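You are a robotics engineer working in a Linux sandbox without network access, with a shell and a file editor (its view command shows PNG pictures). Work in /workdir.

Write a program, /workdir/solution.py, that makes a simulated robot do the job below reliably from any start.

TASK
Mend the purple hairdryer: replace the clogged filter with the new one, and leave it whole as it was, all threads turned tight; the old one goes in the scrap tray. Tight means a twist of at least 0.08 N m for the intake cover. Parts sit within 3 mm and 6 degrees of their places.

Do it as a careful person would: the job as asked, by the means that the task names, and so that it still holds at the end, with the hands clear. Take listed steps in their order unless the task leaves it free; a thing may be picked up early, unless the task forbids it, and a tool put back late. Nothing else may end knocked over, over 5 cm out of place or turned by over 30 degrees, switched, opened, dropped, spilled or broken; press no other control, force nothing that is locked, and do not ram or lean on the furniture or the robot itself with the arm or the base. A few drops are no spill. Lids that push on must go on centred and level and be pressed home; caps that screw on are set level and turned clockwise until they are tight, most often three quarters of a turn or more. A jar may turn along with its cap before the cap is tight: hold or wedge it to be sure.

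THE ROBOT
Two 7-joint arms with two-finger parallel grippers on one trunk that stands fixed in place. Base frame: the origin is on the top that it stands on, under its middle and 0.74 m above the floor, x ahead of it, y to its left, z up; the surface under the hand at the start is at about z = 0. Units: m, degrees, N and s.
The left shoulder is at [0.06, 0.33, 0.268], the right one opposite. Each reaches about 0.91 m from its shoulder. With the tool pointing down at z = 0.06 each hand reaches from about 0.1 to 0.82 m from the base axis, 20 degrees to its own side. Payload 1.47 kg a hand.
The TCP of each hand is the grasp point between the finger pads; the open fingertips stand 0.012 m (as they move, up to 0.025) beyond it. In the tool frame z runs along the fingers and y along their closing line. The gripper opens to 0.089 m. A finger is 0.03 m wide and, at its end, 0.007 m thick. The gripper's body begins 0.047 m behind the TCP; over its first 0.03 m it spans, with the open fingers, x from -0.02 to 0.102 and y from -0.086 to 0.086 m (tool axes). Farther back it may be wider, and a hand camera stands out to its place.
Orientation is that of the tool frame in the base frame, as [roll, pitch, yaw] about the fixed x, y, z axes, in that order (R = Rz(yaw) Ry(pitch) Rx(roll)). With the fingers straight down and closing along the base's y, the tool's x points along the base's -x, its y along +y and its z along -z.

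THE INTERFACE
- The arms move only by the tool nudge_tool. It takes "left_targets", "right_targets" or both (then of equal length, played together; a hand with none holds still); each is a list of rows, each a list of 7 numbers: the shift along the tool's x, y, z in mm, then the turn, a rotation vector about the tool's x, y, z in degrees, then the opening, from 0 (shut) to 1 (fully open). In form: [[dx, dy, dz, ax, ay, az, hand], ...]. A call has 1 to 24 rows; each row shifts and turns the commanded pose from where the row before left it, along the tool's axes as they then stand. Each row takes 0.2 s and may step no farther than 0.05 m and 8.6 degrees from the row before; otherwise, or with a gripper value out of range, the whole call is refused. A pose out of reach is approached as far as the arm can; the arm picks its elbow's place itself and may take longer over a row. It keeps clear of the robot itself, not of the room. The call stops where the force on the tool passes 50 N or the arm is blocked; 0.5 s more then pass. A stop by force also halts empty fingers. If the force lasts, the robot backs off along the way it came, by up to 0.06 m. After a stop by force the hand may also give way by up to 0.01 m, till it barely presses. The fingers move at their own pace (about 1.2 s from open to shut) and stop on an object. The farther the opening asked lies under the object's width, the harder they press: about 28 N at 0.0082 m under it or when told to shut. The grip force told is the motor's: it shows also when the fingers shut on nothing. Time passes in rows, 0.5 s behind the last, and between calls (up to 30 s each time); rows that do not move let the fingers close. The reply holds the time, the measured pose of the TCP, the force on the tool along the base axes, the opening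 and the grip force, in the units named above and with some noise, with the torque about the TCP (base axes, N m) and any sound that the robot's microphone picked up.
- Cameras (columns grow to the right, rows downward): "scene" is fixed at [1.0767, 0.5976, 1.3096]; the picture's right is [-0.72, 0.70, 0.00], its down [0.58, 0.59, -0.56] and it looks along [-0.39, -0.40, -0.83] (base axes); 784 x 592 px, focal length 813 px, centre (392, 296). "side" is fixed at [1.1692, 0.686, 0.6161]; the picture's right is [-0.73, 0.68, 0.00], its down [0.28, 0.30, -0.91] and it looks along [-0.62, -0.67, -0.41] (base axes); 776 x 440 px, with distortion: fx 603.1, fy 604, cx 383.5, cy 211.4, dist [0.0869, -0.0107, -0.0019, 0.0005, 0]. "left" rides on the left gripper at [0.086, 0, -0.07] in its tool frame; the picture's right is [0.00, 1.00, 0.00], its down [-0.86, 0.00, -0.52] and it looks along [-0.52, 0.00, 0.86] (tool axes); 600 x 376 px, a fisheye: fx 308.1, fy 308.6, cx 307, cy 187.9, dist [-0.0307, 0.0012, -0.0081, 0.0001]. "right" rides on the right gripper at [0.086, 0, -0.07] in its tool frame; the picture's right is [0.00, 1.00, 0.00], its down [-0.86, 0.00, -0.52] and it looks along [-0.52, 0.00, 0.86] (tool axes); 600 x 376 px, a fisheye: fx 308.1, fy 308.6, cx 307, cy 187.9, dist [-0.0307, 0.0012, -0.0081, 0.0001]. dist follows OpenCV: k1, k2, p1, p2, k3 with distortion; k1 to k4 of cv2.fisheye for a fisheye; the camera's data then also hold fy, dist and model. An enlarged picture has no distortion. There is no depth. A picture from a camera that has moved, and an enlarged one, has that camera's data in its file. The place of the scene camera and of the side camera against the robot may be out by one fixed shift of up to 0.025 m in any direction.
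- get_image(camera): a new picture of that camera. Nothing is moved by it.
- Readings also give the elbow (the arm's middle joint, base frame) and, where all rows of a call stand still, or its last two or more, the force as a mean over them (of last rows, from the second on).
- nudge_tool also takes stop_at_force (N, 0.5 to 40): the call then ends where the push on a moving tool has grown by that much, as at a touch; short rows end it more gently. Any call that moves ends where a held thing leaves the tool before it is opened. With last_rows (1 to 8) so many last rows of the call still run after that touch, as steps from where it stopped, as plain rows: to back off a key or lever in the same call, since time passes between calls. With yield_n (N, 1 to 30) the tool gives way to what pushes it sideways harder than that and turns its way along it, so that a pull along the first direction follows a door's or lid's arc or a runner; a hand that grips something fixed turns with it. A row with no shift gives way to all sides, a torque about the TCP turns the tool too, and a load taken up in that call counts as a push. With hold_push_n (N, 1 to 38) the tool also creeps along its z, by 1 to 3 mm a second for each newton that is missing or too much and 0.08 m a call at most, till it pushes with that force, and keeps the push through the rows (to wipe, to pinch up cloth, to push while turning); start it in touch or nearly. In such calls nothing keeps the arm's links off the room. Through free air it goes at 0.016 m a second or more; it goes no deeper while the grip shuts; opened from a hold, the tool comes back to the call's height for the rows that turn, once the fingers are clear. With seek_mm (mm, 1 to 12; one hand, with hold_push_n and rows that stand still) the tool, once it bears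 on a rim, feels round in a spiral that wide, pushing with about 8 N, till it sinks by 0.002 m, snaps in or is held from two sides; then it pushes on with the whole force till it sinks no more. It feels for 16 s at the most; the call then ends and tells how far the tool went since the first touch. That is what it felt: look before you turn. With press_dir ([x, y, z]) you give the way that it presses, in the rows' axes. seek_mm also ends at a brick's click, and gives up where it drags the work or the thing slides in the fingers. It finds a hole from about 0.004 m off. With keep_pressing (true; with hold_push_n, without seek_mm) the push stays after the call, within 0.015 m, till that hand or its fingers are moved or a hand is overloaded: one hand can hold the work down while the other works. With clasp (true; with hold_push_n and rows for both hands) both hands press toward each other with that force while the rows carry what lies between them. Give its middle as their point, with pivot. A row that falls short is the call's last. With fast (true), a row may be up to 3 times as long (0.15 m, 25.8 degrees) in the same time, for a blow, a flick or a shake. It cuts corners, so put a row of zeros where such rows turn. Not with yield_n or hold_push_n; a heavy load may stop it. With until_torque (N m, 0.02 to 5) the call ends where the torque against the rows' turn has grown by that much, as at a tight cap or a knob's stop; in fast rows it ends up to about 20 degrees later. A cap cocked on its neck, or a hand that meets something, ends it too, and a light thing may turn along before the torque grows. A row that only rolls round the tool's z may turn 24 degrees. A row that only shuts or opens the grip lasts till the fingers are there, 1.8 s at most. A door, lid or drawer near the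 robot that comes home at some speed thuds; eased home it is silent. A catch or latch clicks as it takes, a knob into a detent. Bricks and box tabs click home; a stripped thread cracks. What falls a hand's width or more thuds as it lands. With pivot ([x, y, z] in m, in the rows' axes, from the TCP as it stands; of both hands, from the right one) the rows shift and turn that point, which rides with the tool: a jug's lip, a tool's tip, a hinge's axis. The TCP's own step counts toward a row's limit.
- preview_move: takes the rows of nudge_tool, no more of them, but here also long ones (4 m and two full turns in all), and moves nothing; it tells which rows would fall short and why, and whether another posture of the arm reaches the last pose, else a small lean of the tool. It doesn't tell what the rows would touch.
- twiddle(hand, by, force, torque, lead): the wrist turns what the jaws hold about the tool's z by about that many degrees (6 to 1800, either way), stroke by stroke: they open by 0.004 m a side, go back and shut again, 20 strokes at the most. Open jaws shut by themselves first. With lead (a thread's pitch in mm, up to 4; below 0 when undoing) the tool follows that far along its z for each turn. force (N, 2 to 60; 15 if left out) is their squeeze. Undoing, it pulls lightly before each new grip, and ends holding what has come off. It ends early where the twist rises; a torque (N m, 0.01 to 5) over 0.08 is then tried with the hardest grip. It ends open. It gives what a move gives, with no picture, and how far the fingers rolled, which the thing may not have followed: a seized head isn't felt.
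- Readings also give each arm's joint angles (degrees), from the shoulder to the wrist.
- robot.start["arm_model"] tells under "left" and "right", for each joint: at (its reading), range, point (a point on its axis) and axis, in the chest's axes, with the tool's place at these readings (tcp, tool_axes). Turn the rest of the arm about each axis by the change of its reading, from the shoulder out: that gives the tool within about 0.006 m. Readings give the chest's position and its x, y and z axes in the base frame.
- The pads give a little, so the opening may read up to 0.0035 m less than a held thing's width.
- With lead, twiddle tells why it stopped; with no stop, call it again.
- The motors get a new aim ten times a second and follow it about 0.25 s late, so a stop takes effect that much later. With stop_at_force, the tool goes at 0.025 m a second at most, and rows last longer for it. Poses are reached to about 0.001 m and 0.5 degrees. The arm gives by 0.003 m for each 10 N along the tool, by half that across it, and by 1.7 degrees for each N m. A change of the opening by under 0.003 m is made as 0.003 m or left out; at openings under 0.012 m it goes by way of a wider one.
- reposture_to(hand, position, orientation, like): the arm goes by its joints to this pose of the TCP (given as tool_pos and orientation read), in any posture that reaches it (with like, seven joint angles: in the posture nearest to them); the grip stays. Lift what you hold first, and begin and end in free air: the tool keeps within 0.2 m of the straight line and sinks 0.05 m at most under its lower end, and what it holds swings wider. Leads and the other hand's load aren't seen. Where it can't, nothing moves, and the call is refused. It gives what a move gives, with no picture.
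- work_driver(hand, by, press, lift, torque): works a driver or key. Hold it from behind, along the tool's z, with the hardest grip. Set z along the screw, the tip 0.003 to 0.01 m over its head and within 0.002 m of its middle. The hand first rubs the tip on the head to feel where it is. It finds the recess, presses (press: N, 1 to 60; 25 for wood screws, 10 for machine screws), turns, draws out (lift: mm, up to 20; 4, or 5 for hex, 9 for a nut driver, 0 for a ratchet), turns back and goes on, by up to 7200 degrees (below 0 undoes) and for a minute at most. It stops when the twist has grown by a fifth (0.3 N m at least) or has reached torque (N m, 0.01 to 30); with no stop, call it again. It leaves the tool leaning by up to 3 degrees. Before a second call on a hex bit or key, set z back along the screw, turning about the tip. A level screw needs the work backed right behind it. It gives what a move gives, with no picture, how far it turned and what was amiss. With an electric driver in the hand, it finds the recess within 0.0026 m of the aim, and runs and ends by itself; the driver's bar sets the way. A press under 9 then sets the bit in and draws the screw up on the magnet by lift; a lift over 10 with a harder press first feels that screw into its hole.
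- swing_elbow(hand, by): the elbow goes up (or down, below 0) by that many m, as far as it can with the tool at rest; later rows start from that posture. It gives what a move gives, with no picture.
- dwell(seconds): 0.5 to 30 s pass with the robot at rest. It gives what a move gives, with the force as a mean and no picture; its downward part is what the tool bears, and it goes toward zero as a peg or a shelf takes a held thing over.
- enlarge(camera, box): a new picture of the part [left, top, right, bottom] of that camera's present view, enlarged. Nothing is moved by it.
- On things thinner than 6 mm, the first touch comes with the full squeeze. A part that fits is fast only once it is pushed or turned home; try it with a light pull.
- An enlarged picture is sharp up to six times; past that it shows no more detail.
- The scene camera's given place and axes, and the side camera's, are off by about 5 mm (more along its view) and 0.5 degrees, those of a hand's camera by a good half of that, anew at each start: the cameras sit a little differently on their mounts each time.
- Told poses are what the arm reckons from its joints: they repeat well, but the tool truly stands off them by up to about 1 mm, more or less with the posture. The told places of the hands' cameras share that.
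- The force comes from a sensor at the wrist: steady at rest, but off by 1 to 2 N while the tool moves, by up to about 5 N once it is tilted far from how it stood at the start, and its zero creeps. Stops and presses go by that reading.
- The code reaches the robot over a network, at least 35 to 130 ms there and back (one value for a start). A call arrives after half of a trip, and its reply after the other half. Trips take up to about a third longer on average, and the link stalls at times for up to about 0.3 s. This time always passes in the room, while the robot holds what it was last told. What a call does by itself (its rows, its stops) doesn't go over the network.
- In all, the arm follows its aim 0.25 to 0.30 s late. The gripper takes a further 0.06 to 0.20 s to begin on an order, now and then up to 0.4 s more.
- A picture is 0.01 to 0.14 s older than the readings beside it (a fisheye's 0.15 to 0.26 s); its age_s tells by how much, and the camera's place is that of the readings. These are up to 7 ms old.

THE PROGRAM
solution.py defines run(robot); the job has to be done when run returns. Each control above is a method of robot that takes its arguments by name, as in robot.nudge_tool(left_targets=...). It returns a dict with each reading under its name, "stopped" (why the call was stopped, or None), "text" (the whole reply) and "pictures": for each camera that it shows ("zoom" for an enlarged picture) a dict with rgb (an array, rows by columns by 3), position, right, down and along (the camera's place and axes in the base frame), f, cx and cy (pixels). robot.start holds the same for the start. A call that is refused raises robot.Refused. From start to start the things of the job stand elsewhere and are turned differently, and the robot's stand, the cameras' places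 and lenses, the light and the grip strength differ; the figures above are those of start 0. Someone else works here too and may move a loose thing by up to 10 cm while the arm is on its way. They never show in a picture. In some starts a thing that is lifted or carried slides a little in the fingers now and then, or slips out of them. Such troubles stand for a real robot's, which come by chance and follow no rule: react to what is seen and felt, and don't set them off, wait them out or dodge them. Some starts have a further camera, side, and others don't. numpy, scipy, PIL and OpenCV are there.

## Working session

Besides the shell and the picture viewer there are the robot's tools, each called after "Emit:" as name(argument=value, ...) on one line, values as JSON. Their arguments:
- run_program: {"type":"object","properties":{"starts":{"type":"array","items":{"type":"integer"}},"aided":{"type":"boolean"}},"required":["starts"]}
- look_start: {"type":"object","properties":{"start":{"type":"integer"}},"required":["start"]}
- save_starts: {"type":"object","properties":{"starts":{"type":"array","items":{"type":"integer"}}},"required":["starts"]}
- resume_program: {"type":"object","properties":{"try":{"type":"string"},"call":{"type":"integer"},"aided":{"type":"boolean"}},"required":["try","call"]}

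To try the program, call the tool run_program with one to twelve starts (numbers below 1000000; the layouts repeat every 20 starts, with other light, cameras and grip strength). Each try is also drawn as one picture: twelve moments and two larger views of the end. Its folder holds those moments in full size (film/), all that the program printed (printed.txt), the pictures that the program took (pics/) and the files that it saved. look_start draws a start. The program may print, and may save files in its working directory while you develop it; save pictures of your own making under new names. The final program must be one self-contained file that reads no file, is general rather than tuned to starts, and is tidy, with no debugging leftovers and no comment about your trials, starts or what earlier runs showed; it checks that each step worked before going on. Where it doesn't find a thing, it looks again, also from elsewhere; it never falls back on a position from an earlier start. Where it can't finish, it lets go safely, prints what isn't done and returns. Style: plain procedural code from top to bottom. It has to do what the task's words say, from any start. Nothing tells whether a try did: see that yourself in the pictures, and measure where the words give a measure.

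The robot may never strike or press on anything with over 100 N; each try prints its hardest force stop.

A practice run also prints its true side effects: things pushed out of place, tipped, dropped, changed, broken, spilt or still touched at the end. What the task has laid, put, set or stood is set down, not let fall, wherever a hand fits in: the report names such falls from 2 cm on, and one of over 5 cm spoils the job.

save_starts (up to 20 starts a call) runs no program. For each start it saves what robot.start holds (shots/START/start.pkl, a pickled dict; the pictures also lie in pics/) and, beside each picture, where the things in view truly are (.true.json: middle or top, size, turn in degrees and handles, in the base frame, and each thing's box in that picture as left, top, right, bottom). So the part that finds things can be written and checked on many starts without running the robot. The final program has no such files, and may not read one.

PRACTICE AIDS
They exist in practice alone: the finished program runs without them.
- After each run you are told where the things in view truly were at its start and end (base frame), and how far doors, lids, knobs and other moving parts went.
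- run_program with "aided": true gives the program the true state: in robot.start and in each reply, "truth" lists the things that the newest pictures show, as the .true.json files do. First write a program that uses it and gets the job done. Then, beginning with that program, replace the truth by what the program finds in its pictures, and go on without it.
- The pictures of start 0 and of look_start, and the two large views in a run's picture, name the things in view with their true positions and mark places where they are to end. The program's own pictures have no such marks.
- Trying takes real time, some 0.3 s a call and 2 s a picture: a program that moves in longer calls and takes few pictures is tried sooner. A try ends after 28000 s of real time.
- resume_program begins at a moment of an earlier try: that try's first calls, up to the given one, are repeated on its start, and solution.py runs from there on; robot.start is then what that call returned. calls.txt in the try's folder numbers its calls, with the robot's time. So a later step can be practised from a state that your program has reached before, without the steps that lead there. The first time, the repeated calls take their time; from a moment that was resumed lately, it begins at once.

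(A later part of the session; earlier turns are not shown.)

View /workdir/m0.png

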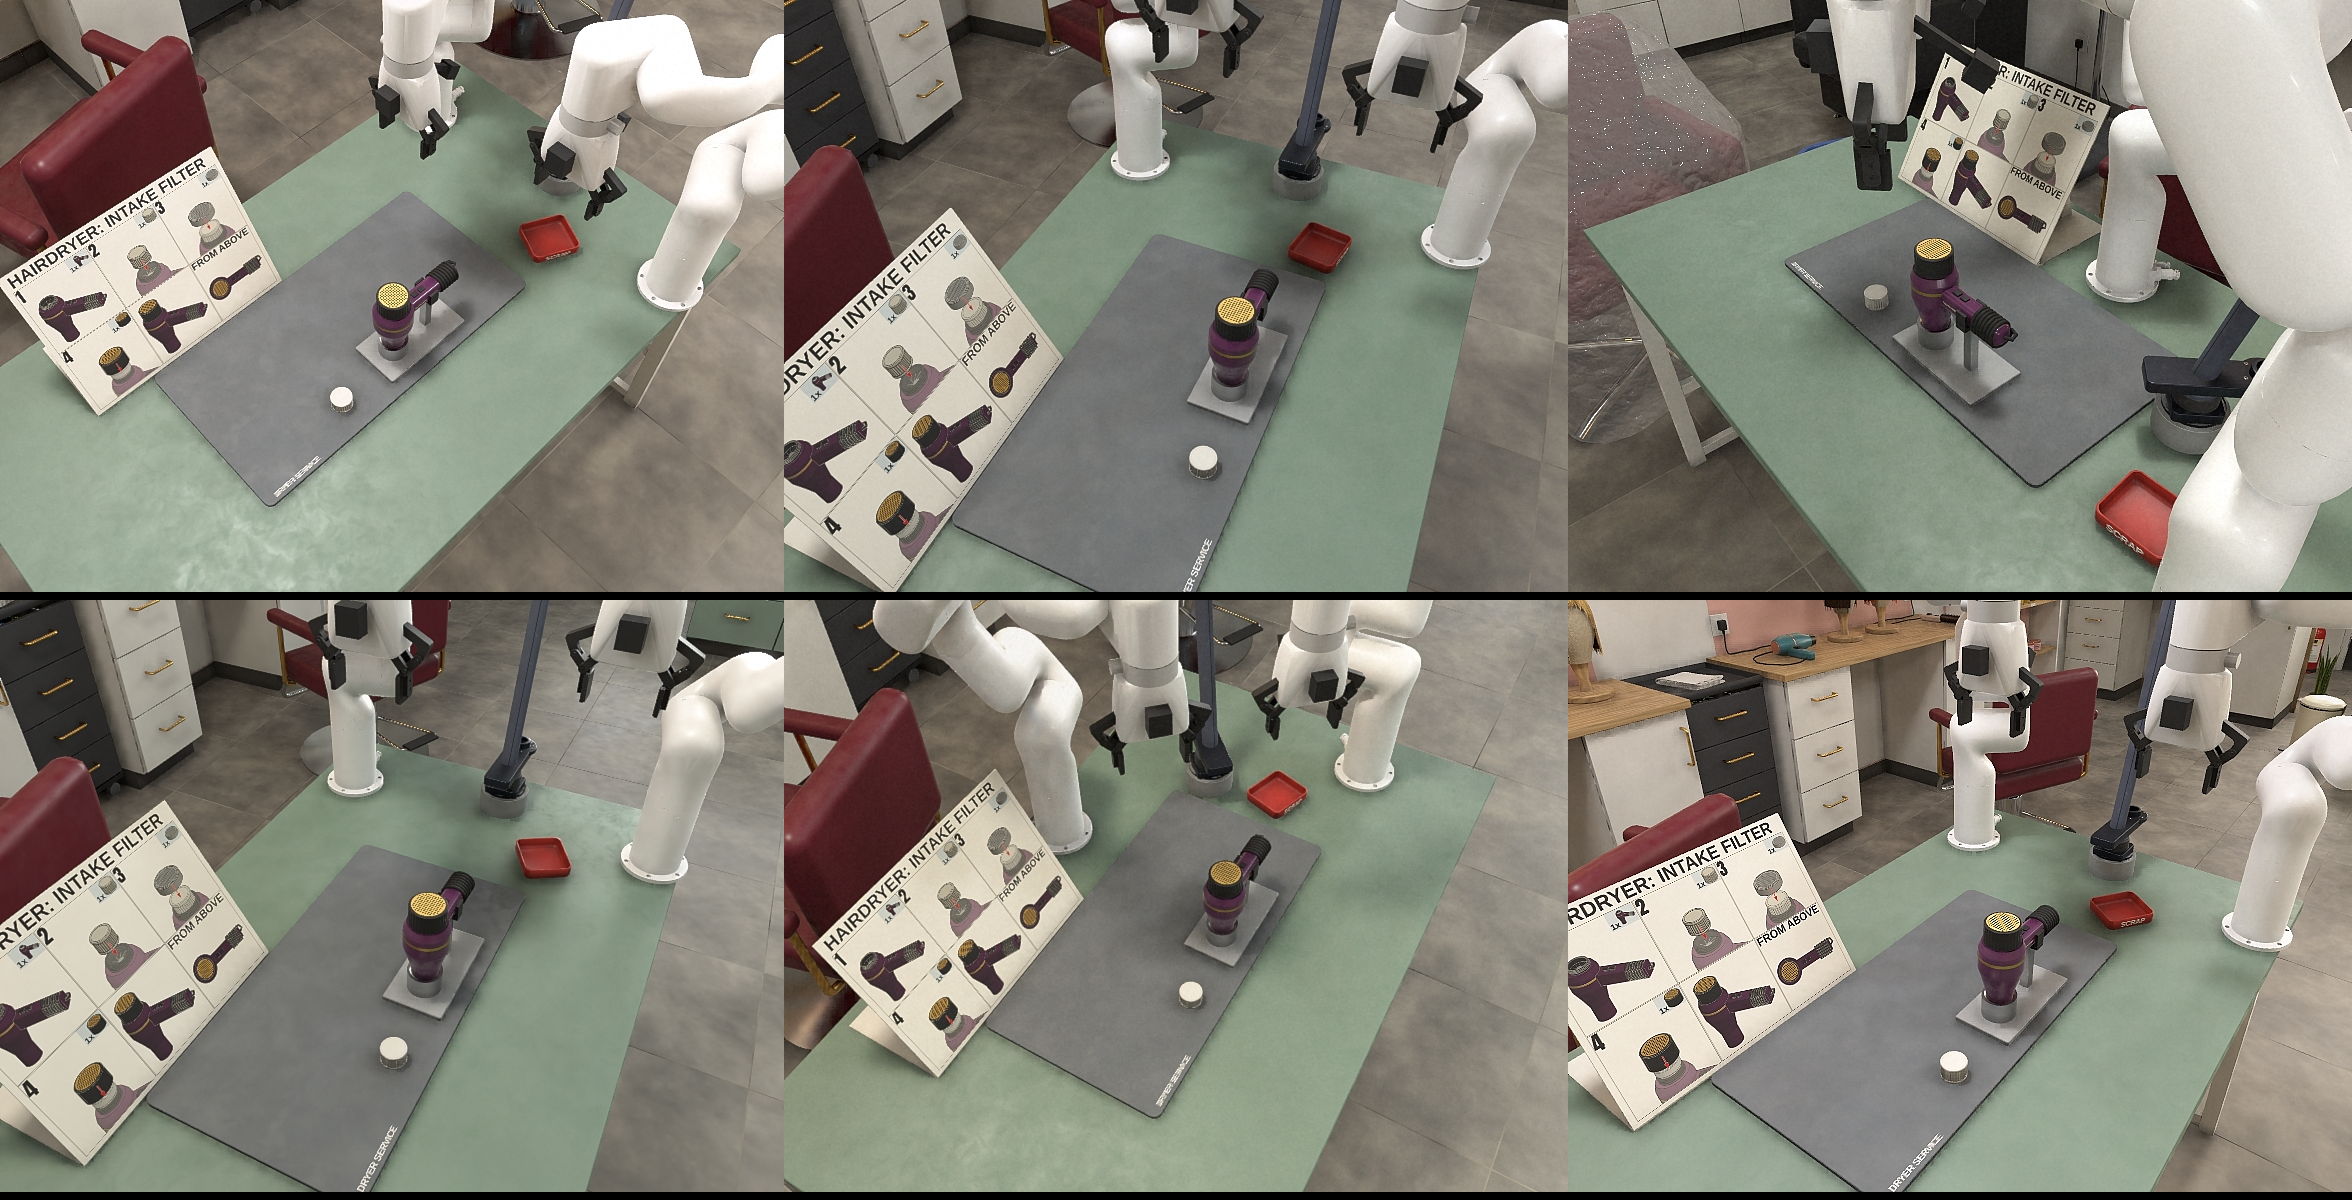

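View /workdir/m1.png

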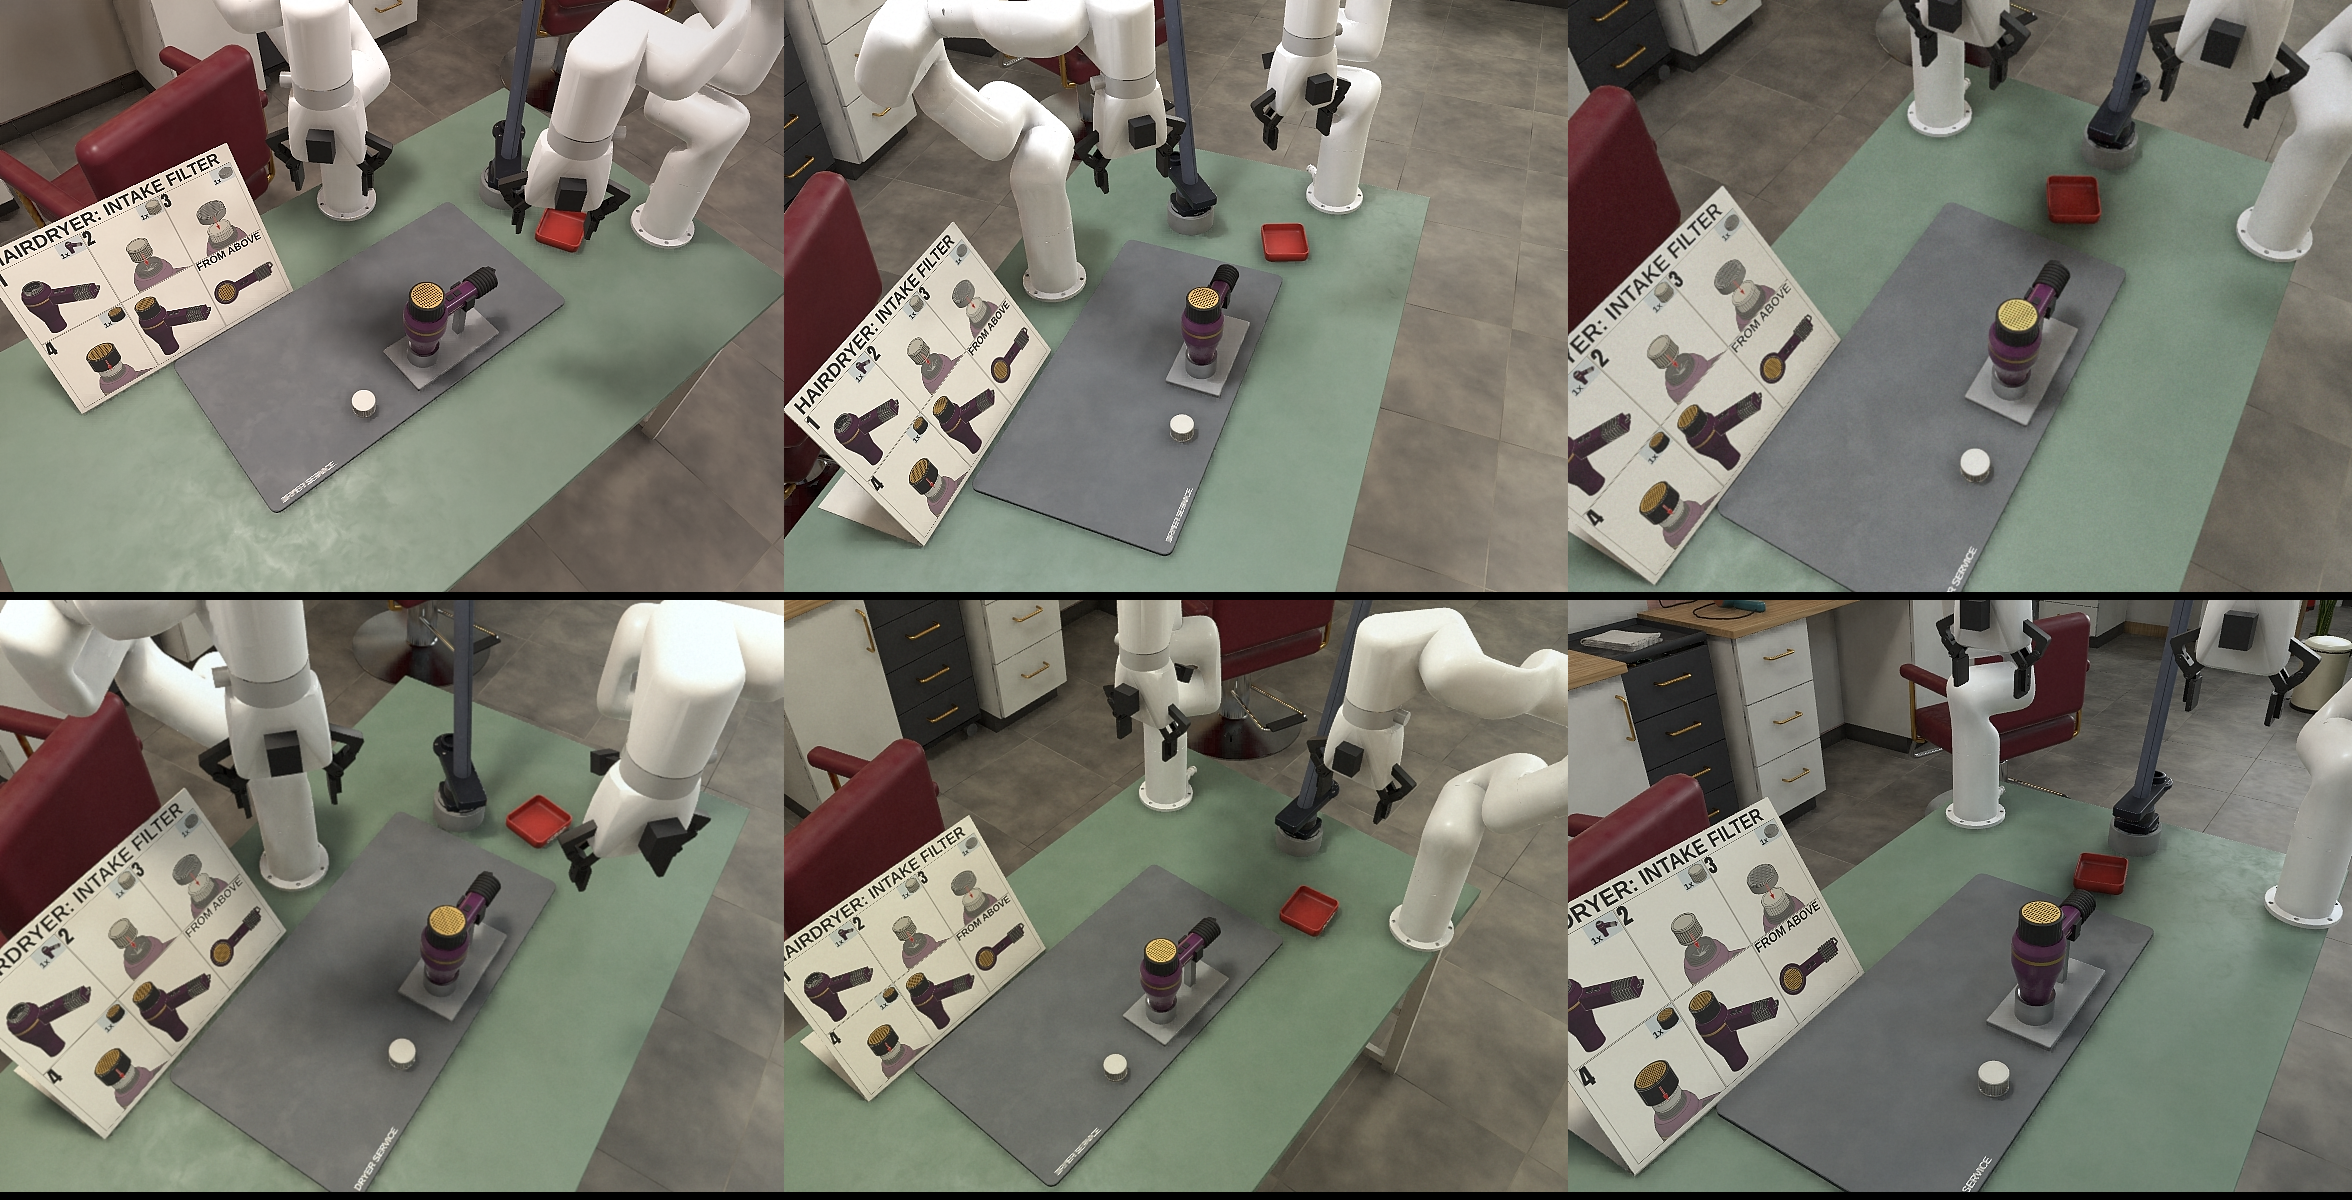

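View /workdir/m2.png

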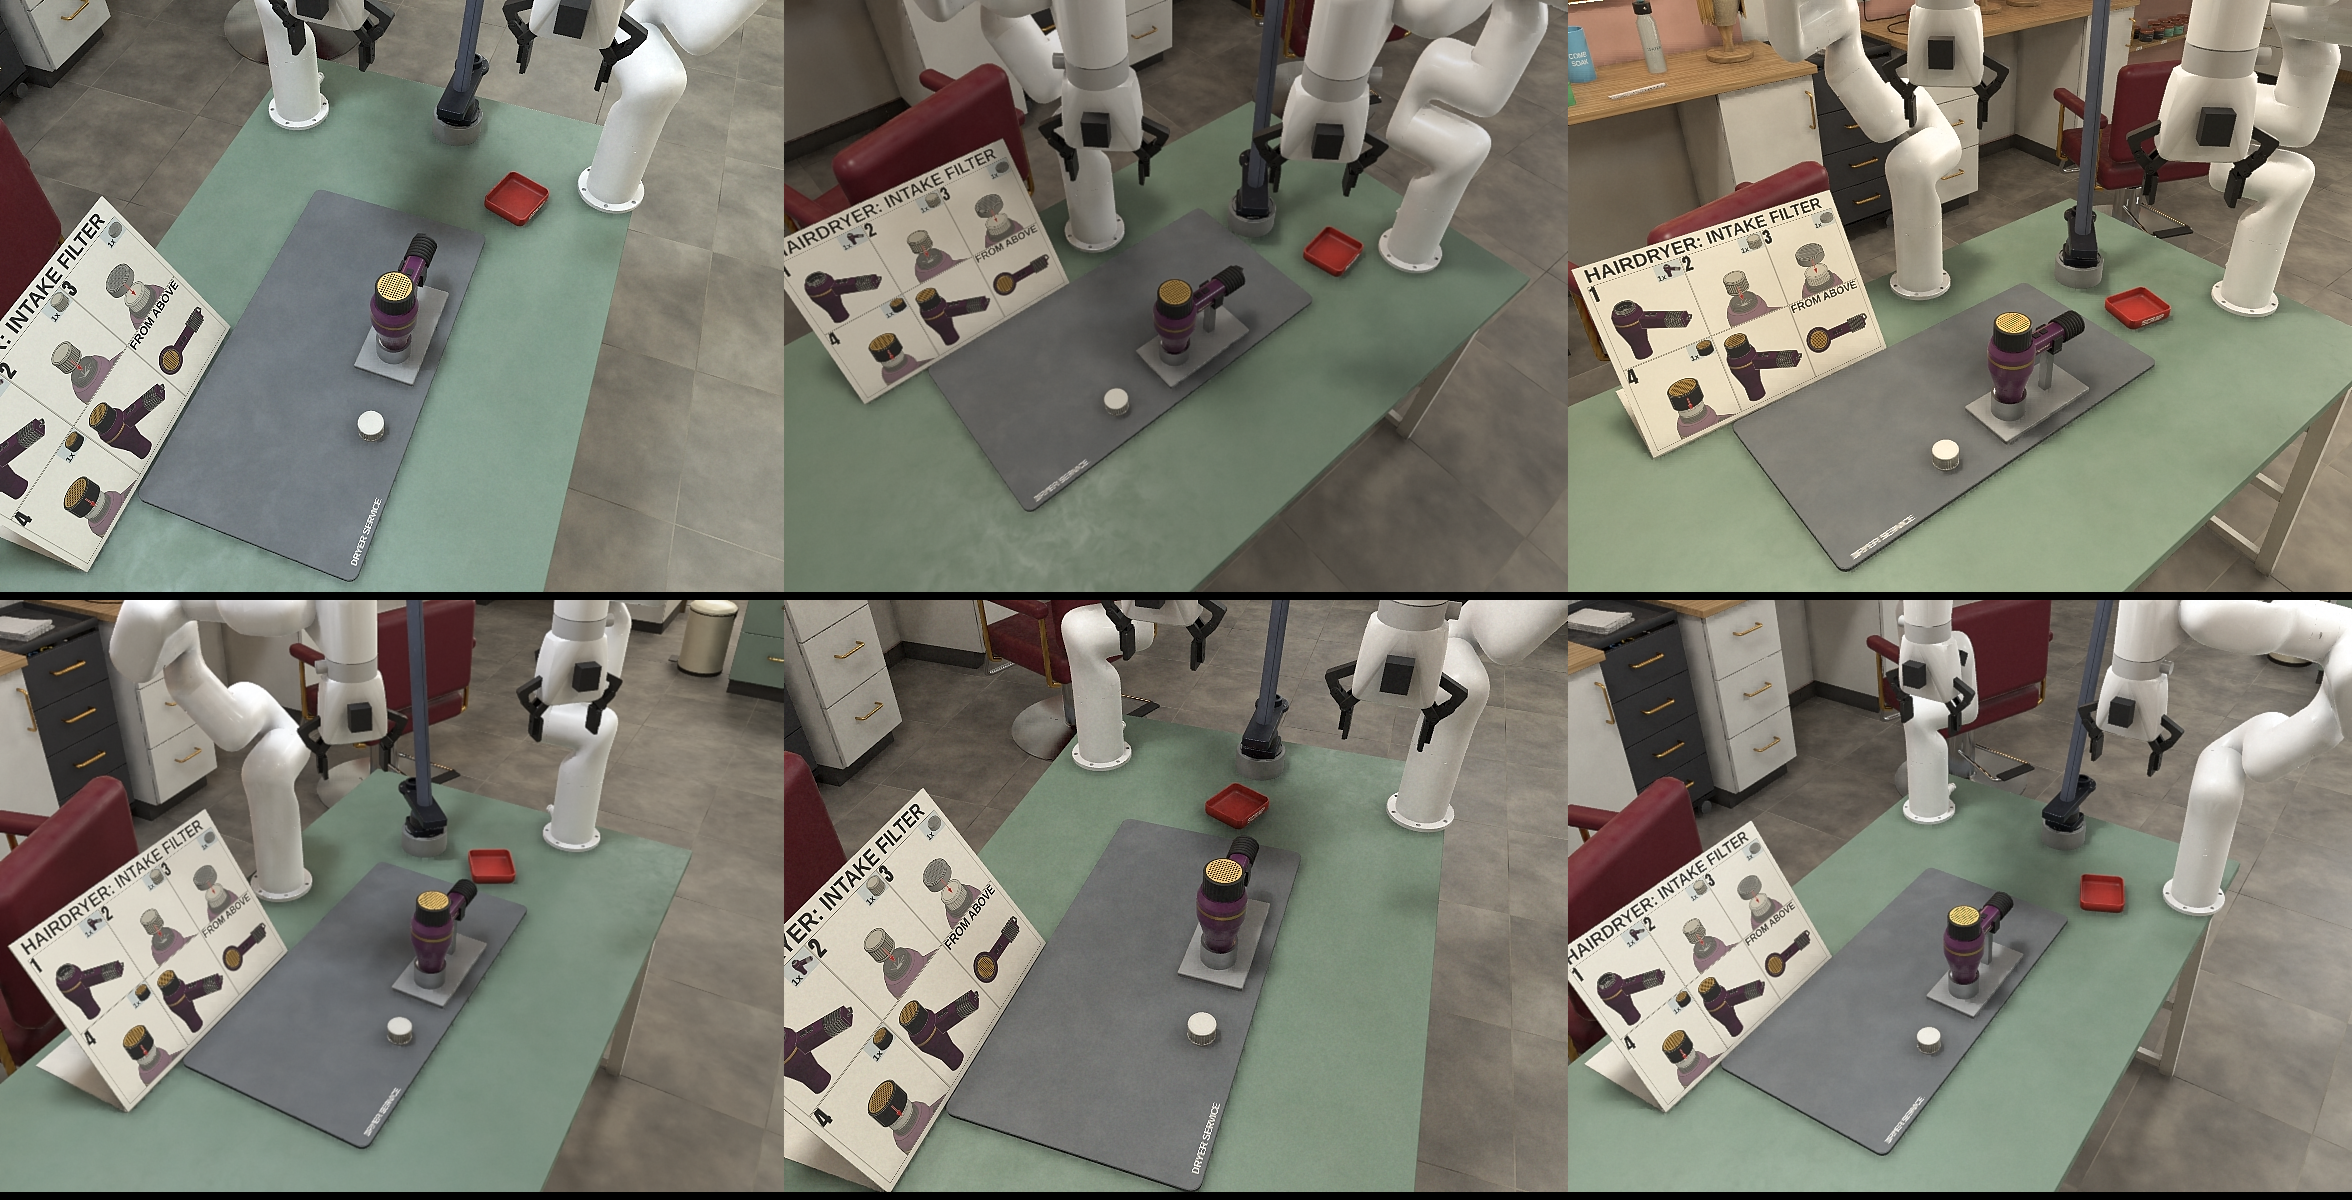

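```bash
cd /workdir; cat > solution.py <<'E'
def run(robot):
    for box in ([0,190,320,570],[30,260,200,400],[130,220,300,360],[20,400,190,560],[100,340,270,480],[370,260,560,450],[400,290,500,370],[400,420,490,490],[500,260,600,340]):
        r=robot.enlarge(camera='scene',box=box)
        p=r['pictures']['zoom']
        print({k:(v if k!='rgb' else v.shape) for k,v in p.items()})
        print(r['text'])
E
```

```text
(no output)
```

Emit:
run_program(starts=[5], aided=true)

```text
start 5: the program ran to its end; ended at 1 s after 9 calls; force stops 0; side effects: none; picture: runs/002_start5/film.png
truly, at the start (base frame, m): new filter middle [0.694, 0.079, 0.021], turned 180.0 degrees; intake cover middle [0.553, 0.064, 0.173], turned 180.0 degrees; scrap top [0.158, 0.095, 0.004], turned 144.0 degrees; purple hairdryer middle [0.492, 0.064, 0.093], turned 180.0 degrees; dryer holder middle [0.509, 0.064, 0.07], turned 180.0 degrees; scrap tray middle [0.158, 0.095, 0.012], turned 144.0 degrees
truly, at the end (base frame, m): new filter middle [0.694, 0.079, 0.021], turned 180.0 degrees; intake cover middle [0.553, 0.064, 0.173], turned 180.0 degrees; scrap top [0.158, 0.095, 0.004], turned 144.0 degrees; purple hairdryer middle [0.492, 0.064, 0.093], turned 180.0 degrees; dryer holder middle [0.509, 0.064, 0.07], turned 180.0 degrees; scrap tray middle [0.158, 0.095, 0.012], turned 144.0 degrees
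, 'rgb': (592, 784, 3)}
1.56 times; it has an f, cx and cy of its own
{'position': array([1.239 , 0.4968, 0.7287]), 'right': array([-0.5913,  0.8065,  0.    ]), 'down': array([ 0.4285,  0.3142, -0.8472]), 'along': array([-0.6832, -0.5009, -0.5313]), 'f': 2791.2, 'cx': 1563.3, 'cy': 152.2, 'age_s': 0.035, 'rgb': (592, 784, 3)}
4.23 times; it has an f, cx and cy of its own
{'position': array([1.239 , 0.4968, 0.7287]), 'right': array([-0.5913,  0.8065,  0.    ]), 'down': array([ 0.4285,  0.3142, -0.8472]), 'along': array([-0.6832, -0.5009, -0.5313]), 'f': 2791.2, 'cx': 1140.5, 'cy': 321.4, 'age_s': 0.026, 'rgb': (592, 784, 3)}
4.23 times; it has an f, cx and cy of its own
{'position': array([1.239 , 0.4968, 0.7287]), 'right': array([-0.5913,  0.8065,  0.    ]), 'down': array([ 0.4285,  0.3142, -0.8472]), 'along': array([-0.6832, -0.5009, -0.5313]), 'f': 2442.3, 'cx': 1450.4, 'cy': -384.8, 'age_s': 0.049, 'rgb': (592, 784, 3)}
3.70 times; it has an f, cx and cy of its own
{'position': array([1.239 , 0.4968, 0.7287]), 'right': array([-0.5913,  0.8065,  0.    ]), 'down': array([ 0.4285,  0.3142, -0.8472]), 'along': array([-0.6832, -0.5009, -0.5313]), 'f': 2791.2, 'cx': 1267.3, 'cy': -186.1, 'age_s': 0.04, 'rgb': (592, 784, 3)}
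4.23 times; it has an f, cx and cy of its own
{'position': array([1.239 , 0.4968, 0.7287]), 'right': array([-0.5913,  0.8065,  0.    ]), 'down': array([ 0.4285,  0.3142, -0.8472]), 'along': array([-0.6832, -0.5009, -0.5313]), 'f': 2056.7, 'cx': 164.5, 'cy': 112.2, 'age_s': 0.03, 'rgb': (592, 784, 3)}
3.12 times; it has an f, cx and cy of its own
{'position': array([1.239 , 0.4968, 0.7287]), 'right': array([-0.5913,  0.8065,  0.    ]), 'down': array([ 0.4285,  0.3142, -0.8472]), 'along': array([-0.6832, -0.5009, -0.5313]), 'f': 4884.6, 'cx': -37.2, 'cy': 44.4, 'age_s': 0.054, 'rgb': (592, 784, 3)}
7.40 times; it has an f, cx and cy of its own
{'position': array([1.239 , 0.4968, 0.7287]), 'right': array([-0.5913,  0.8065,  0.    ]), 'down': array([ 0.4285,  0.3142, -0.8472]), 'along': array([-0.6832, -0.5009, -0.5313]), 'f': 5582.4, 'cx': -56.2, 'cy': -1048.7, 'age_s': 0.044, 'rgb': (592, 784, 3)}
8.46 times; it has an f, cx and cy of its own
{'position': array([1.239 , 0.4968, 0.7287]), 'right': array([-0.5913,  0.8065,  0.    ]), 'down': array([ 0.4285,  0.3142, -0.8472]), 'along': array([-0.6832, -0.5009, -0.5313]), 'f': 4884.6, 'cx': -777.2, 'cy': 266.4, 'age_s': 0.045, 'rgb': (592, 784, 3)}
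7.40 times; it has an f, cx and cy of its own
```

```bash
cd /workdir; ls -R runs/002_start5; cat > mont.py <<'E'
import sys
from PIL import Image, ImageDraw
out=sys.argv[1]; cols=int(sys.argv[2]); sc=float(sys.argv[3]); fs=sys.argv[4:]
ims=[Image.open(f).convert('RGB') for f in fs]
ims=[m.resize((int(m.width*sc),int(m.height*sc)),Image.LANCZOS) for m in ims]
w=max(m.width for m in ims);h=max(m.height for m in ims)
W=Image.new('RGB',(w*cols,h*((len(ims)+cols-1)//cols)))
for i,m in enumerate(ims):
    ImageDraw.Draw(m).text((3,3),'/'.join(fs[i].split('/')[-3:]),fill=(255,255,0))
    W.paste(m,((i%cols)*w,(i//cols)*h))
W.save(out)
E
python3 mont.py m.png 3 0.8 runs/002_start5/pics/*zoom*.png
```

```text
runs/002_start5:
calls.txt
film
film.png
pics
printed.txt
solution.py

runs/002_start5/film:
00_0s.png
01_0s.png
02_0s.png
03_0s.png
04_0s.png
05_0s.png
06_1s.png
07_1s.png
08_1s.png
09_1s.png
10_1s.png
11_1s.png

runs/002_start5/pics:
000_left.json
000_left.png
000_right.json
000_right.png
000_scene.json
000_scene.png
000_side.json
000_side.png
001_zoom.json
001_zoom.png
002_zoom.json
002_zoom.png
003_zoom.json
003_zoom.png
004_zoom.json
004_zoom.png
005_zoom.json
005_zoom.png
006_zoom.json
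006_zoom.png
007_zoom.json
007_zoom.png
008_zoom.json
008_zoom.png
009_zoom.json
009_zoom.png
```

View /workdir/m.png

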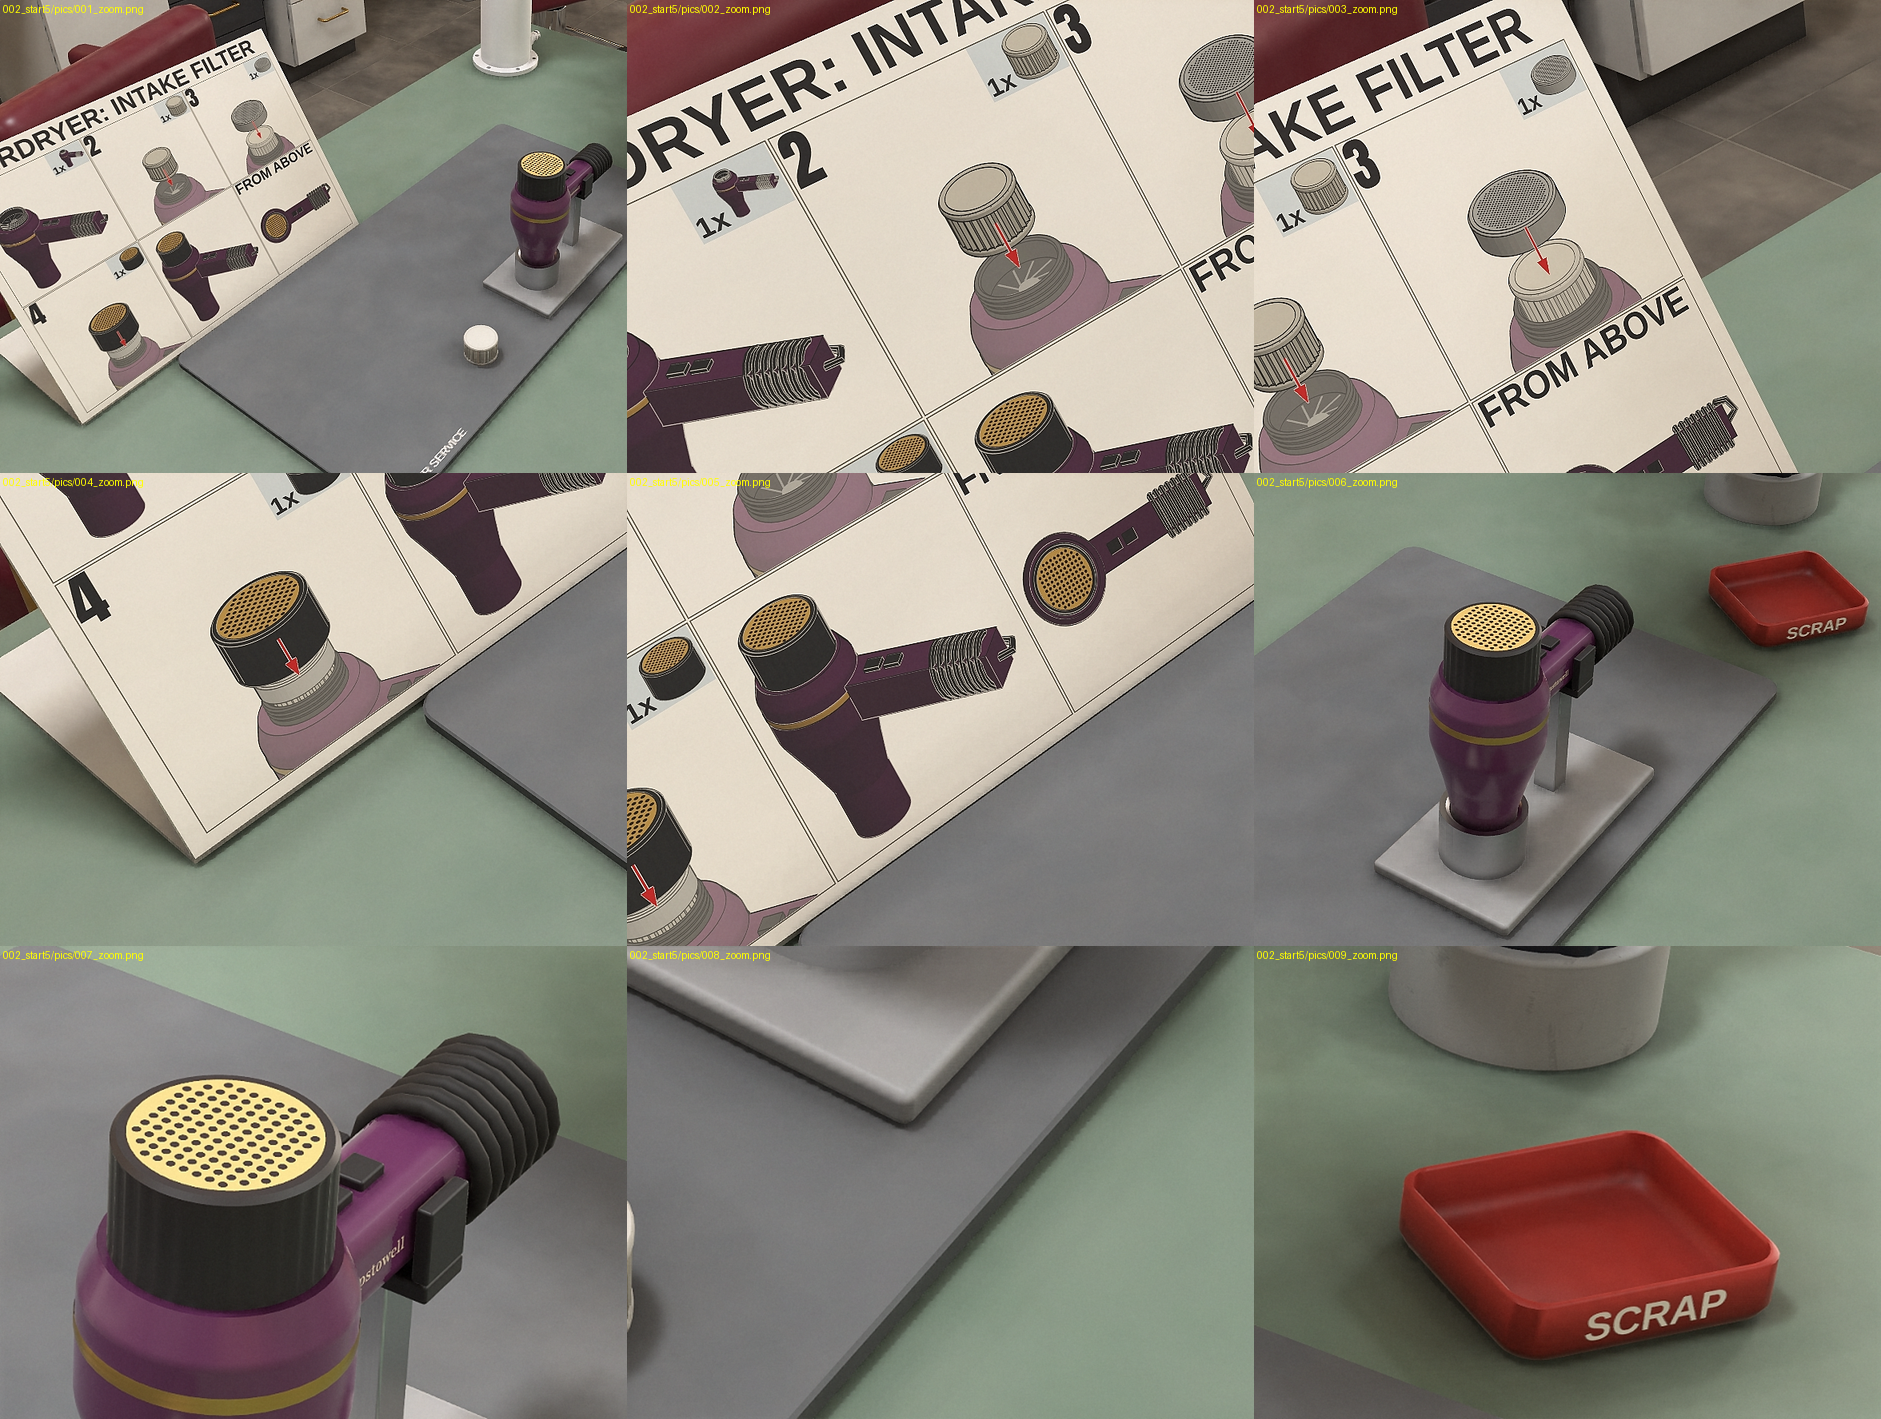

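```bash
cd /workdir; cat > lib0.py <<'E'
import numpy as np, json
from scipy.spatial.transform import Rotation as Rot
np.set_printoptions(precision=4,suppress=True,linewidth=160)
S={}
def upd(r):
    for k,v in r.items():
        if k.startswith(('left_','right_')) or k in('time_s',): S[k]=v
    return r
def pose(h): return np.array(S[h+'_tool_pos']),Rot.from_euler('xyz',S[h+'_orientation'],degrees=True)
def down(yaw): return Rot.from_euler('xyz',[180,0,yaw],degrees=True)
def show(r,h,tag=''):
    print(tag,'t',r.get('time_s'),'pos',r.get(h+'_tool_pos'),r.get(h+'_orientation'),'F',r.get(h+'_ft_force'),'T',r.get(h+'_wrist_torque'),'w',r.get(h+'_gripper_width'),r.get(h+'_grasp_force'),'q',r.get(h+'_joint angles'),'stop',r.get('stopped'))
    ex=[l for l in r['text'].split('\n') if not l.startswith(('left_','right_','time_s','chest'))]
    if ex: print('    >>',ex)
def truth(r):
    t=r.get('truth')
    if isinstance(t,dict): t=t['things']
    return {x['name']:x for x in t}
def rows_to(h,p,R,g,step=0.04,ang=8):
    p0,R0=pose(h); d=np.array(p)-p0; rv=(R0.inv()*R).as_rotvec()
    n=max(1,int(np.ceil(max(np.linalg.norm(d)/step,np.degrees(np.linalg.norm(rv))/ang))))
    rows=[]
    for i in range(n):
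        Ri=R0*Rot.from_rotvec(rv*i/n)
        rows.append([*(Ri.inv().apply(d/n)*1000),*np.degrees(rv/n),g])
    return [[float(x) for x in r] for r in rows]
def go(robot,h,p,R,g,step=0.04,tag='go',**kw):
    rows=rows_to(h,p,R,g,step)
    for i in range(0,len(rows),24):
        r=upd(robot.nudge_tool(**{h+'_targets':rows[i:i+24]},**kw))
    show(r,h,tag); return r
def nud(robot,h,rows,tag='nud',**kw):
    r=upd(robot.nudge_tool(**{h+'_targets':rows},**kw)); show(r,h,tag); return r
def project(pic,P):
    d=np.atleast_2d(P)-pic['position']
    x,y,z=d@pic['right'],d@pic['down'],d@pic['along']
    a,b=x/z,y/z
    if pic.get('model')=='fisheye':
        r=np.hypot(x,y); th=np.arctan2(r,z); k=pic['dist']
        td=th*(1+k[0]*th**2+k[1]*th**4+k[2]*th**6+k[3]*th**8)
        a,b=x/r*td,y/r*td
    elif pic.get('model')=='radial':
        k1,k2,p1,p2,k3=pic['dist']; r2=a*a+b*b; s=1+k1*r2+k2*r2**2+k3*r2**3
        a,b=a*s+2*p1*a*b+p2*(r2+2*a*a),b*s+p1*(r2+2*b*b)+2*p2*a*b
    return np.c_[pic['cx']+pic['f']*a,pic['cy']+pic.get('fy',pic['f'])*b]
def zoom(robot,cam,pic,P,rad):
    u,v=project(pic,P)[0]; s=rad*pic['f']/np.linalg.norm(np.array(P)-pic['position'])
    H,W=pic['rgb'].shape[:2]
    r=robot.enlarge(camera=cam,box=[int(max(0,u-s)),int(max(0,v-s)),int(min(W,u+s)),int(min(H,v+s))])
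    return r
def tr(r,names=None):
    for n,t in truth(r).items():
        if n not in('dryer service board','dryer leaflet','scrap','dryer holder'): print('      T',n,t.get('centre'),t['size'],t['yaw'],t.get('tilt'),t.get('foot_top_z'))
E
cat > body.py <<'E'
def run(robot):
    upd(robot.start); T=truth(robot.start); h='left'
    c=np.array(T['intake cover']['centre'])
    go(robot,'right',[0.3,-0.25,0.40],down(180),1)
    r=go(robot,h,[c[0],c[1],0.27],down(180),1)
    print(r.keys(), r['pictures'].keys())
    r=robot.get_image(camera=h); print(r.keys(),r['text']); zoom(robot,h,r['pictures'][h],c,0.05)
    r=go(robot,h,[c[0],c[1],0.22],down(180),1)
    r=robot.get_image(camera=h); zoom(robot,h,r['pictures'][h],c,0.05)
    r=go(robot,h,[c[0],c[1],0.180],down(180),1,stop_at_force=8)
    r=robot.get_image(camera=h)
    zoom(robot,'side',robot.start['pictures']['side'],c,0.06)
    r=upd(robot.twiddle(hand=h,by=-1080,lead=-2,force=15)); show(r,h,'tw'); 
    tr(zoom(robot,'side',robot.start['pictures']['side'],c,0.06))
E
cat lib0.py body.py > solution.py
```

```text
(no output)
```

Emit:
run_program(starts=[5], aided=true)

```text
start 5: the program ran to its end; ended at 48 s after 12 calls; force stops 0; side effects: dr cover is still touched; picture: runs/003_start5/film.png
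truly, at the start (base frame, m): new filter middle [0.694, 0.079, 0.021], turned 180.0 degrees; intake cover middle [0.553, 0.064, 0.173], turned 180.0 degrees; scrap top [0.158, 0.095, 0.004], turned 144.0 degrees; purple hairdryer middle [0.492, 0.064, 0.093], turned 180.0 degrees; dryer holder middle [0.509, 0.064, 0.07], turned 180.0 degrees; scrap tray middle [0.158, 0.095, 0.012], turned 144.0 degrees
truly, at the end (base frame, m): new filter middle [0.694, 0.079, 0.021], turned 180.0 degrees; intake cover middle [0.553, 0.065, 0.183], turned 130.0 degrees; scrap top [0.158, 0.095, 0.004], turned 144.0 degrees; purple hairdryer middle [0.491, 0.064, 0.093], turned -180.0 degrees; dryer holder middle [0.509, 0.064, 0.07], turned 180.0 degrees; dryer service board middle [0.584, -0.031, 0.004], turned 180.0 degrees; scrap tray middle [0.158, 0.095, 0.012], turned 144.0 degrees
go t 1.8 pos [0.3001, -0.2503, 0.4] [-180.0, 0.0, 179.9] F [0.3, -0.1, 0.5] T [0.02, 0.05, 0.0] w 0.0888 0.1 q [35.5, -41.8, -9.6, 123.0, -6.4, 98.3, -152.6] stop None
    >> ["right joints allow a turn about the tool's z of: [360.0, -110.0]"]
go t 4.8 pos [0.553, 0.0652, 0.2702] [-180.0, 0.0, -180.0] F [-0.1, 0.3, 0.0] T [-0.04, -0.02, 0.0] w 0.0888 0.0 q [63.0, 20.9, -42.5, 88.8, 14.5, 75.9, -161.3] stop None
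    >> ["left joints allow a turn about the tool's z of: [10.0, -360.0]"]
dict_keys(['stopped', 'text', 'time_s', 'left_tool_pos', 'left_orientation', 'left_ft_force', 'left_wrist_torque', 'left_gripper_width', 'left_grasp_force', 'left_joint angles', 'left_elbow', 'right_tool_pos', 'right_orientation', 'right_ft_force', 'right_wrist_torque', 'right_gripper_width', 'right_grasp_force', 'right_joint angles', 'right_elbow', "left joints allow a turn about the tool's z of", 'chest position', 'chest axes', 'truth', 'pictures']) dict_keys([])
dict_keys(['stopped', 'text', 'taken', 'truth', 'pictures']) taken
go t 6.7 pos [0.5539, 0.0632, 0.2199] [-180.0, -0.1, -180.0] F [0.1, 0.2, -0.1] T [-0.02, 0.03, 0.01] w 0.0888 0.1 q [64.4, 23.2, -43.2, 94.8, 16.9, 68.8, -162.8] stop None
    >> ["left joints allow a turn about the tool's z of: [10.0, -360.0]"]
go t 9.1 pos [0.5528, 0.0637, 0.1797] [-180.0, -0.1, 179.9] F [-0.1, 0.0, 0.0] T [0.01, -0.01, 0.0] w 0.0888 0.0 q [63.4, 24.8, -41.3, 99.2, 18.2, 62.9, -163.8] stop None
    >> ["left joints allow a turn about the tool's z of: [10.0, -360.0]"]
tw t 47.6 pos [0.5528, 0.0641, 0.1899] [179.6, 0.4, 130.1] F [0.1, 0.2, -0.3] T [-0.04, 0.02, -0.01] w 0.0568 27.3 q [76.0, 30.6, -58.3, 98.3, 28.0, 66.6, 140.1] stop it has come off its thread and is still held
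    >> ['fingers rolled: -670.0', 'strokes: 4', 'stopped: it has come off its thread and is still held']
      T new filter [0.694, 0.079, 0.021] [0.039, 0.039, 0.026] 180.0 0 [0.008, 0.034]
      T intake cover [0.553, 0.065, 0.183] [0.057, 0.057, 0.032] 130.0 0 [0.166, 0.199]
      T purple hairdryer [0.491, 0.064, 0.093] [0.196, 0.072, 0.15] -180.0 0 [0.017, 0.168]
      T scrap tray [0.158, 0.095, 0.012] [0.1, 0.09, 0.024] 144.0 0 [0.0, 0.024]
```

```bash
cd /workdir; cat runs/003_start5/calls.txt | cut -c1-200; ls runs/003_start5/pics/*.png;  python3 mont.py m.png 3 1 $(ls runs/003_start5/pics/*.png | grep -v 000_)
```

```text
1 1.8 s nudge_tool
2 4.8 s nudge_tool
3 4.8 s get_image
4 4.9 s enlarge
5 6.7 s nudge_tool
6 6.8 s get_image
7 6.9 s enlarge
8 9.1 s nudge_tool
9 9.2 s get_image
10 9.3 s enlarge
11 47.6 s twiddle
12 47.7 s enlarge
runs/003_start5/pics/000_left.png
runs/003_start5/pics/000_right.png
runs/003_start5/pics/000_scene.png
runs/003_start5/pics/000_side.png
runs/003_start5/pics/003_left.png
runs/003_start5/pics/004_zoom.png
runs/003_start5/pics/007_left.png
runs/003_start5/pics/008_zoom.png
runs/003_start5/pics/010_left.png
runs/003_start5/pics/011_zoom.png
runs/003_start5/pics/014_zoom.png
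```

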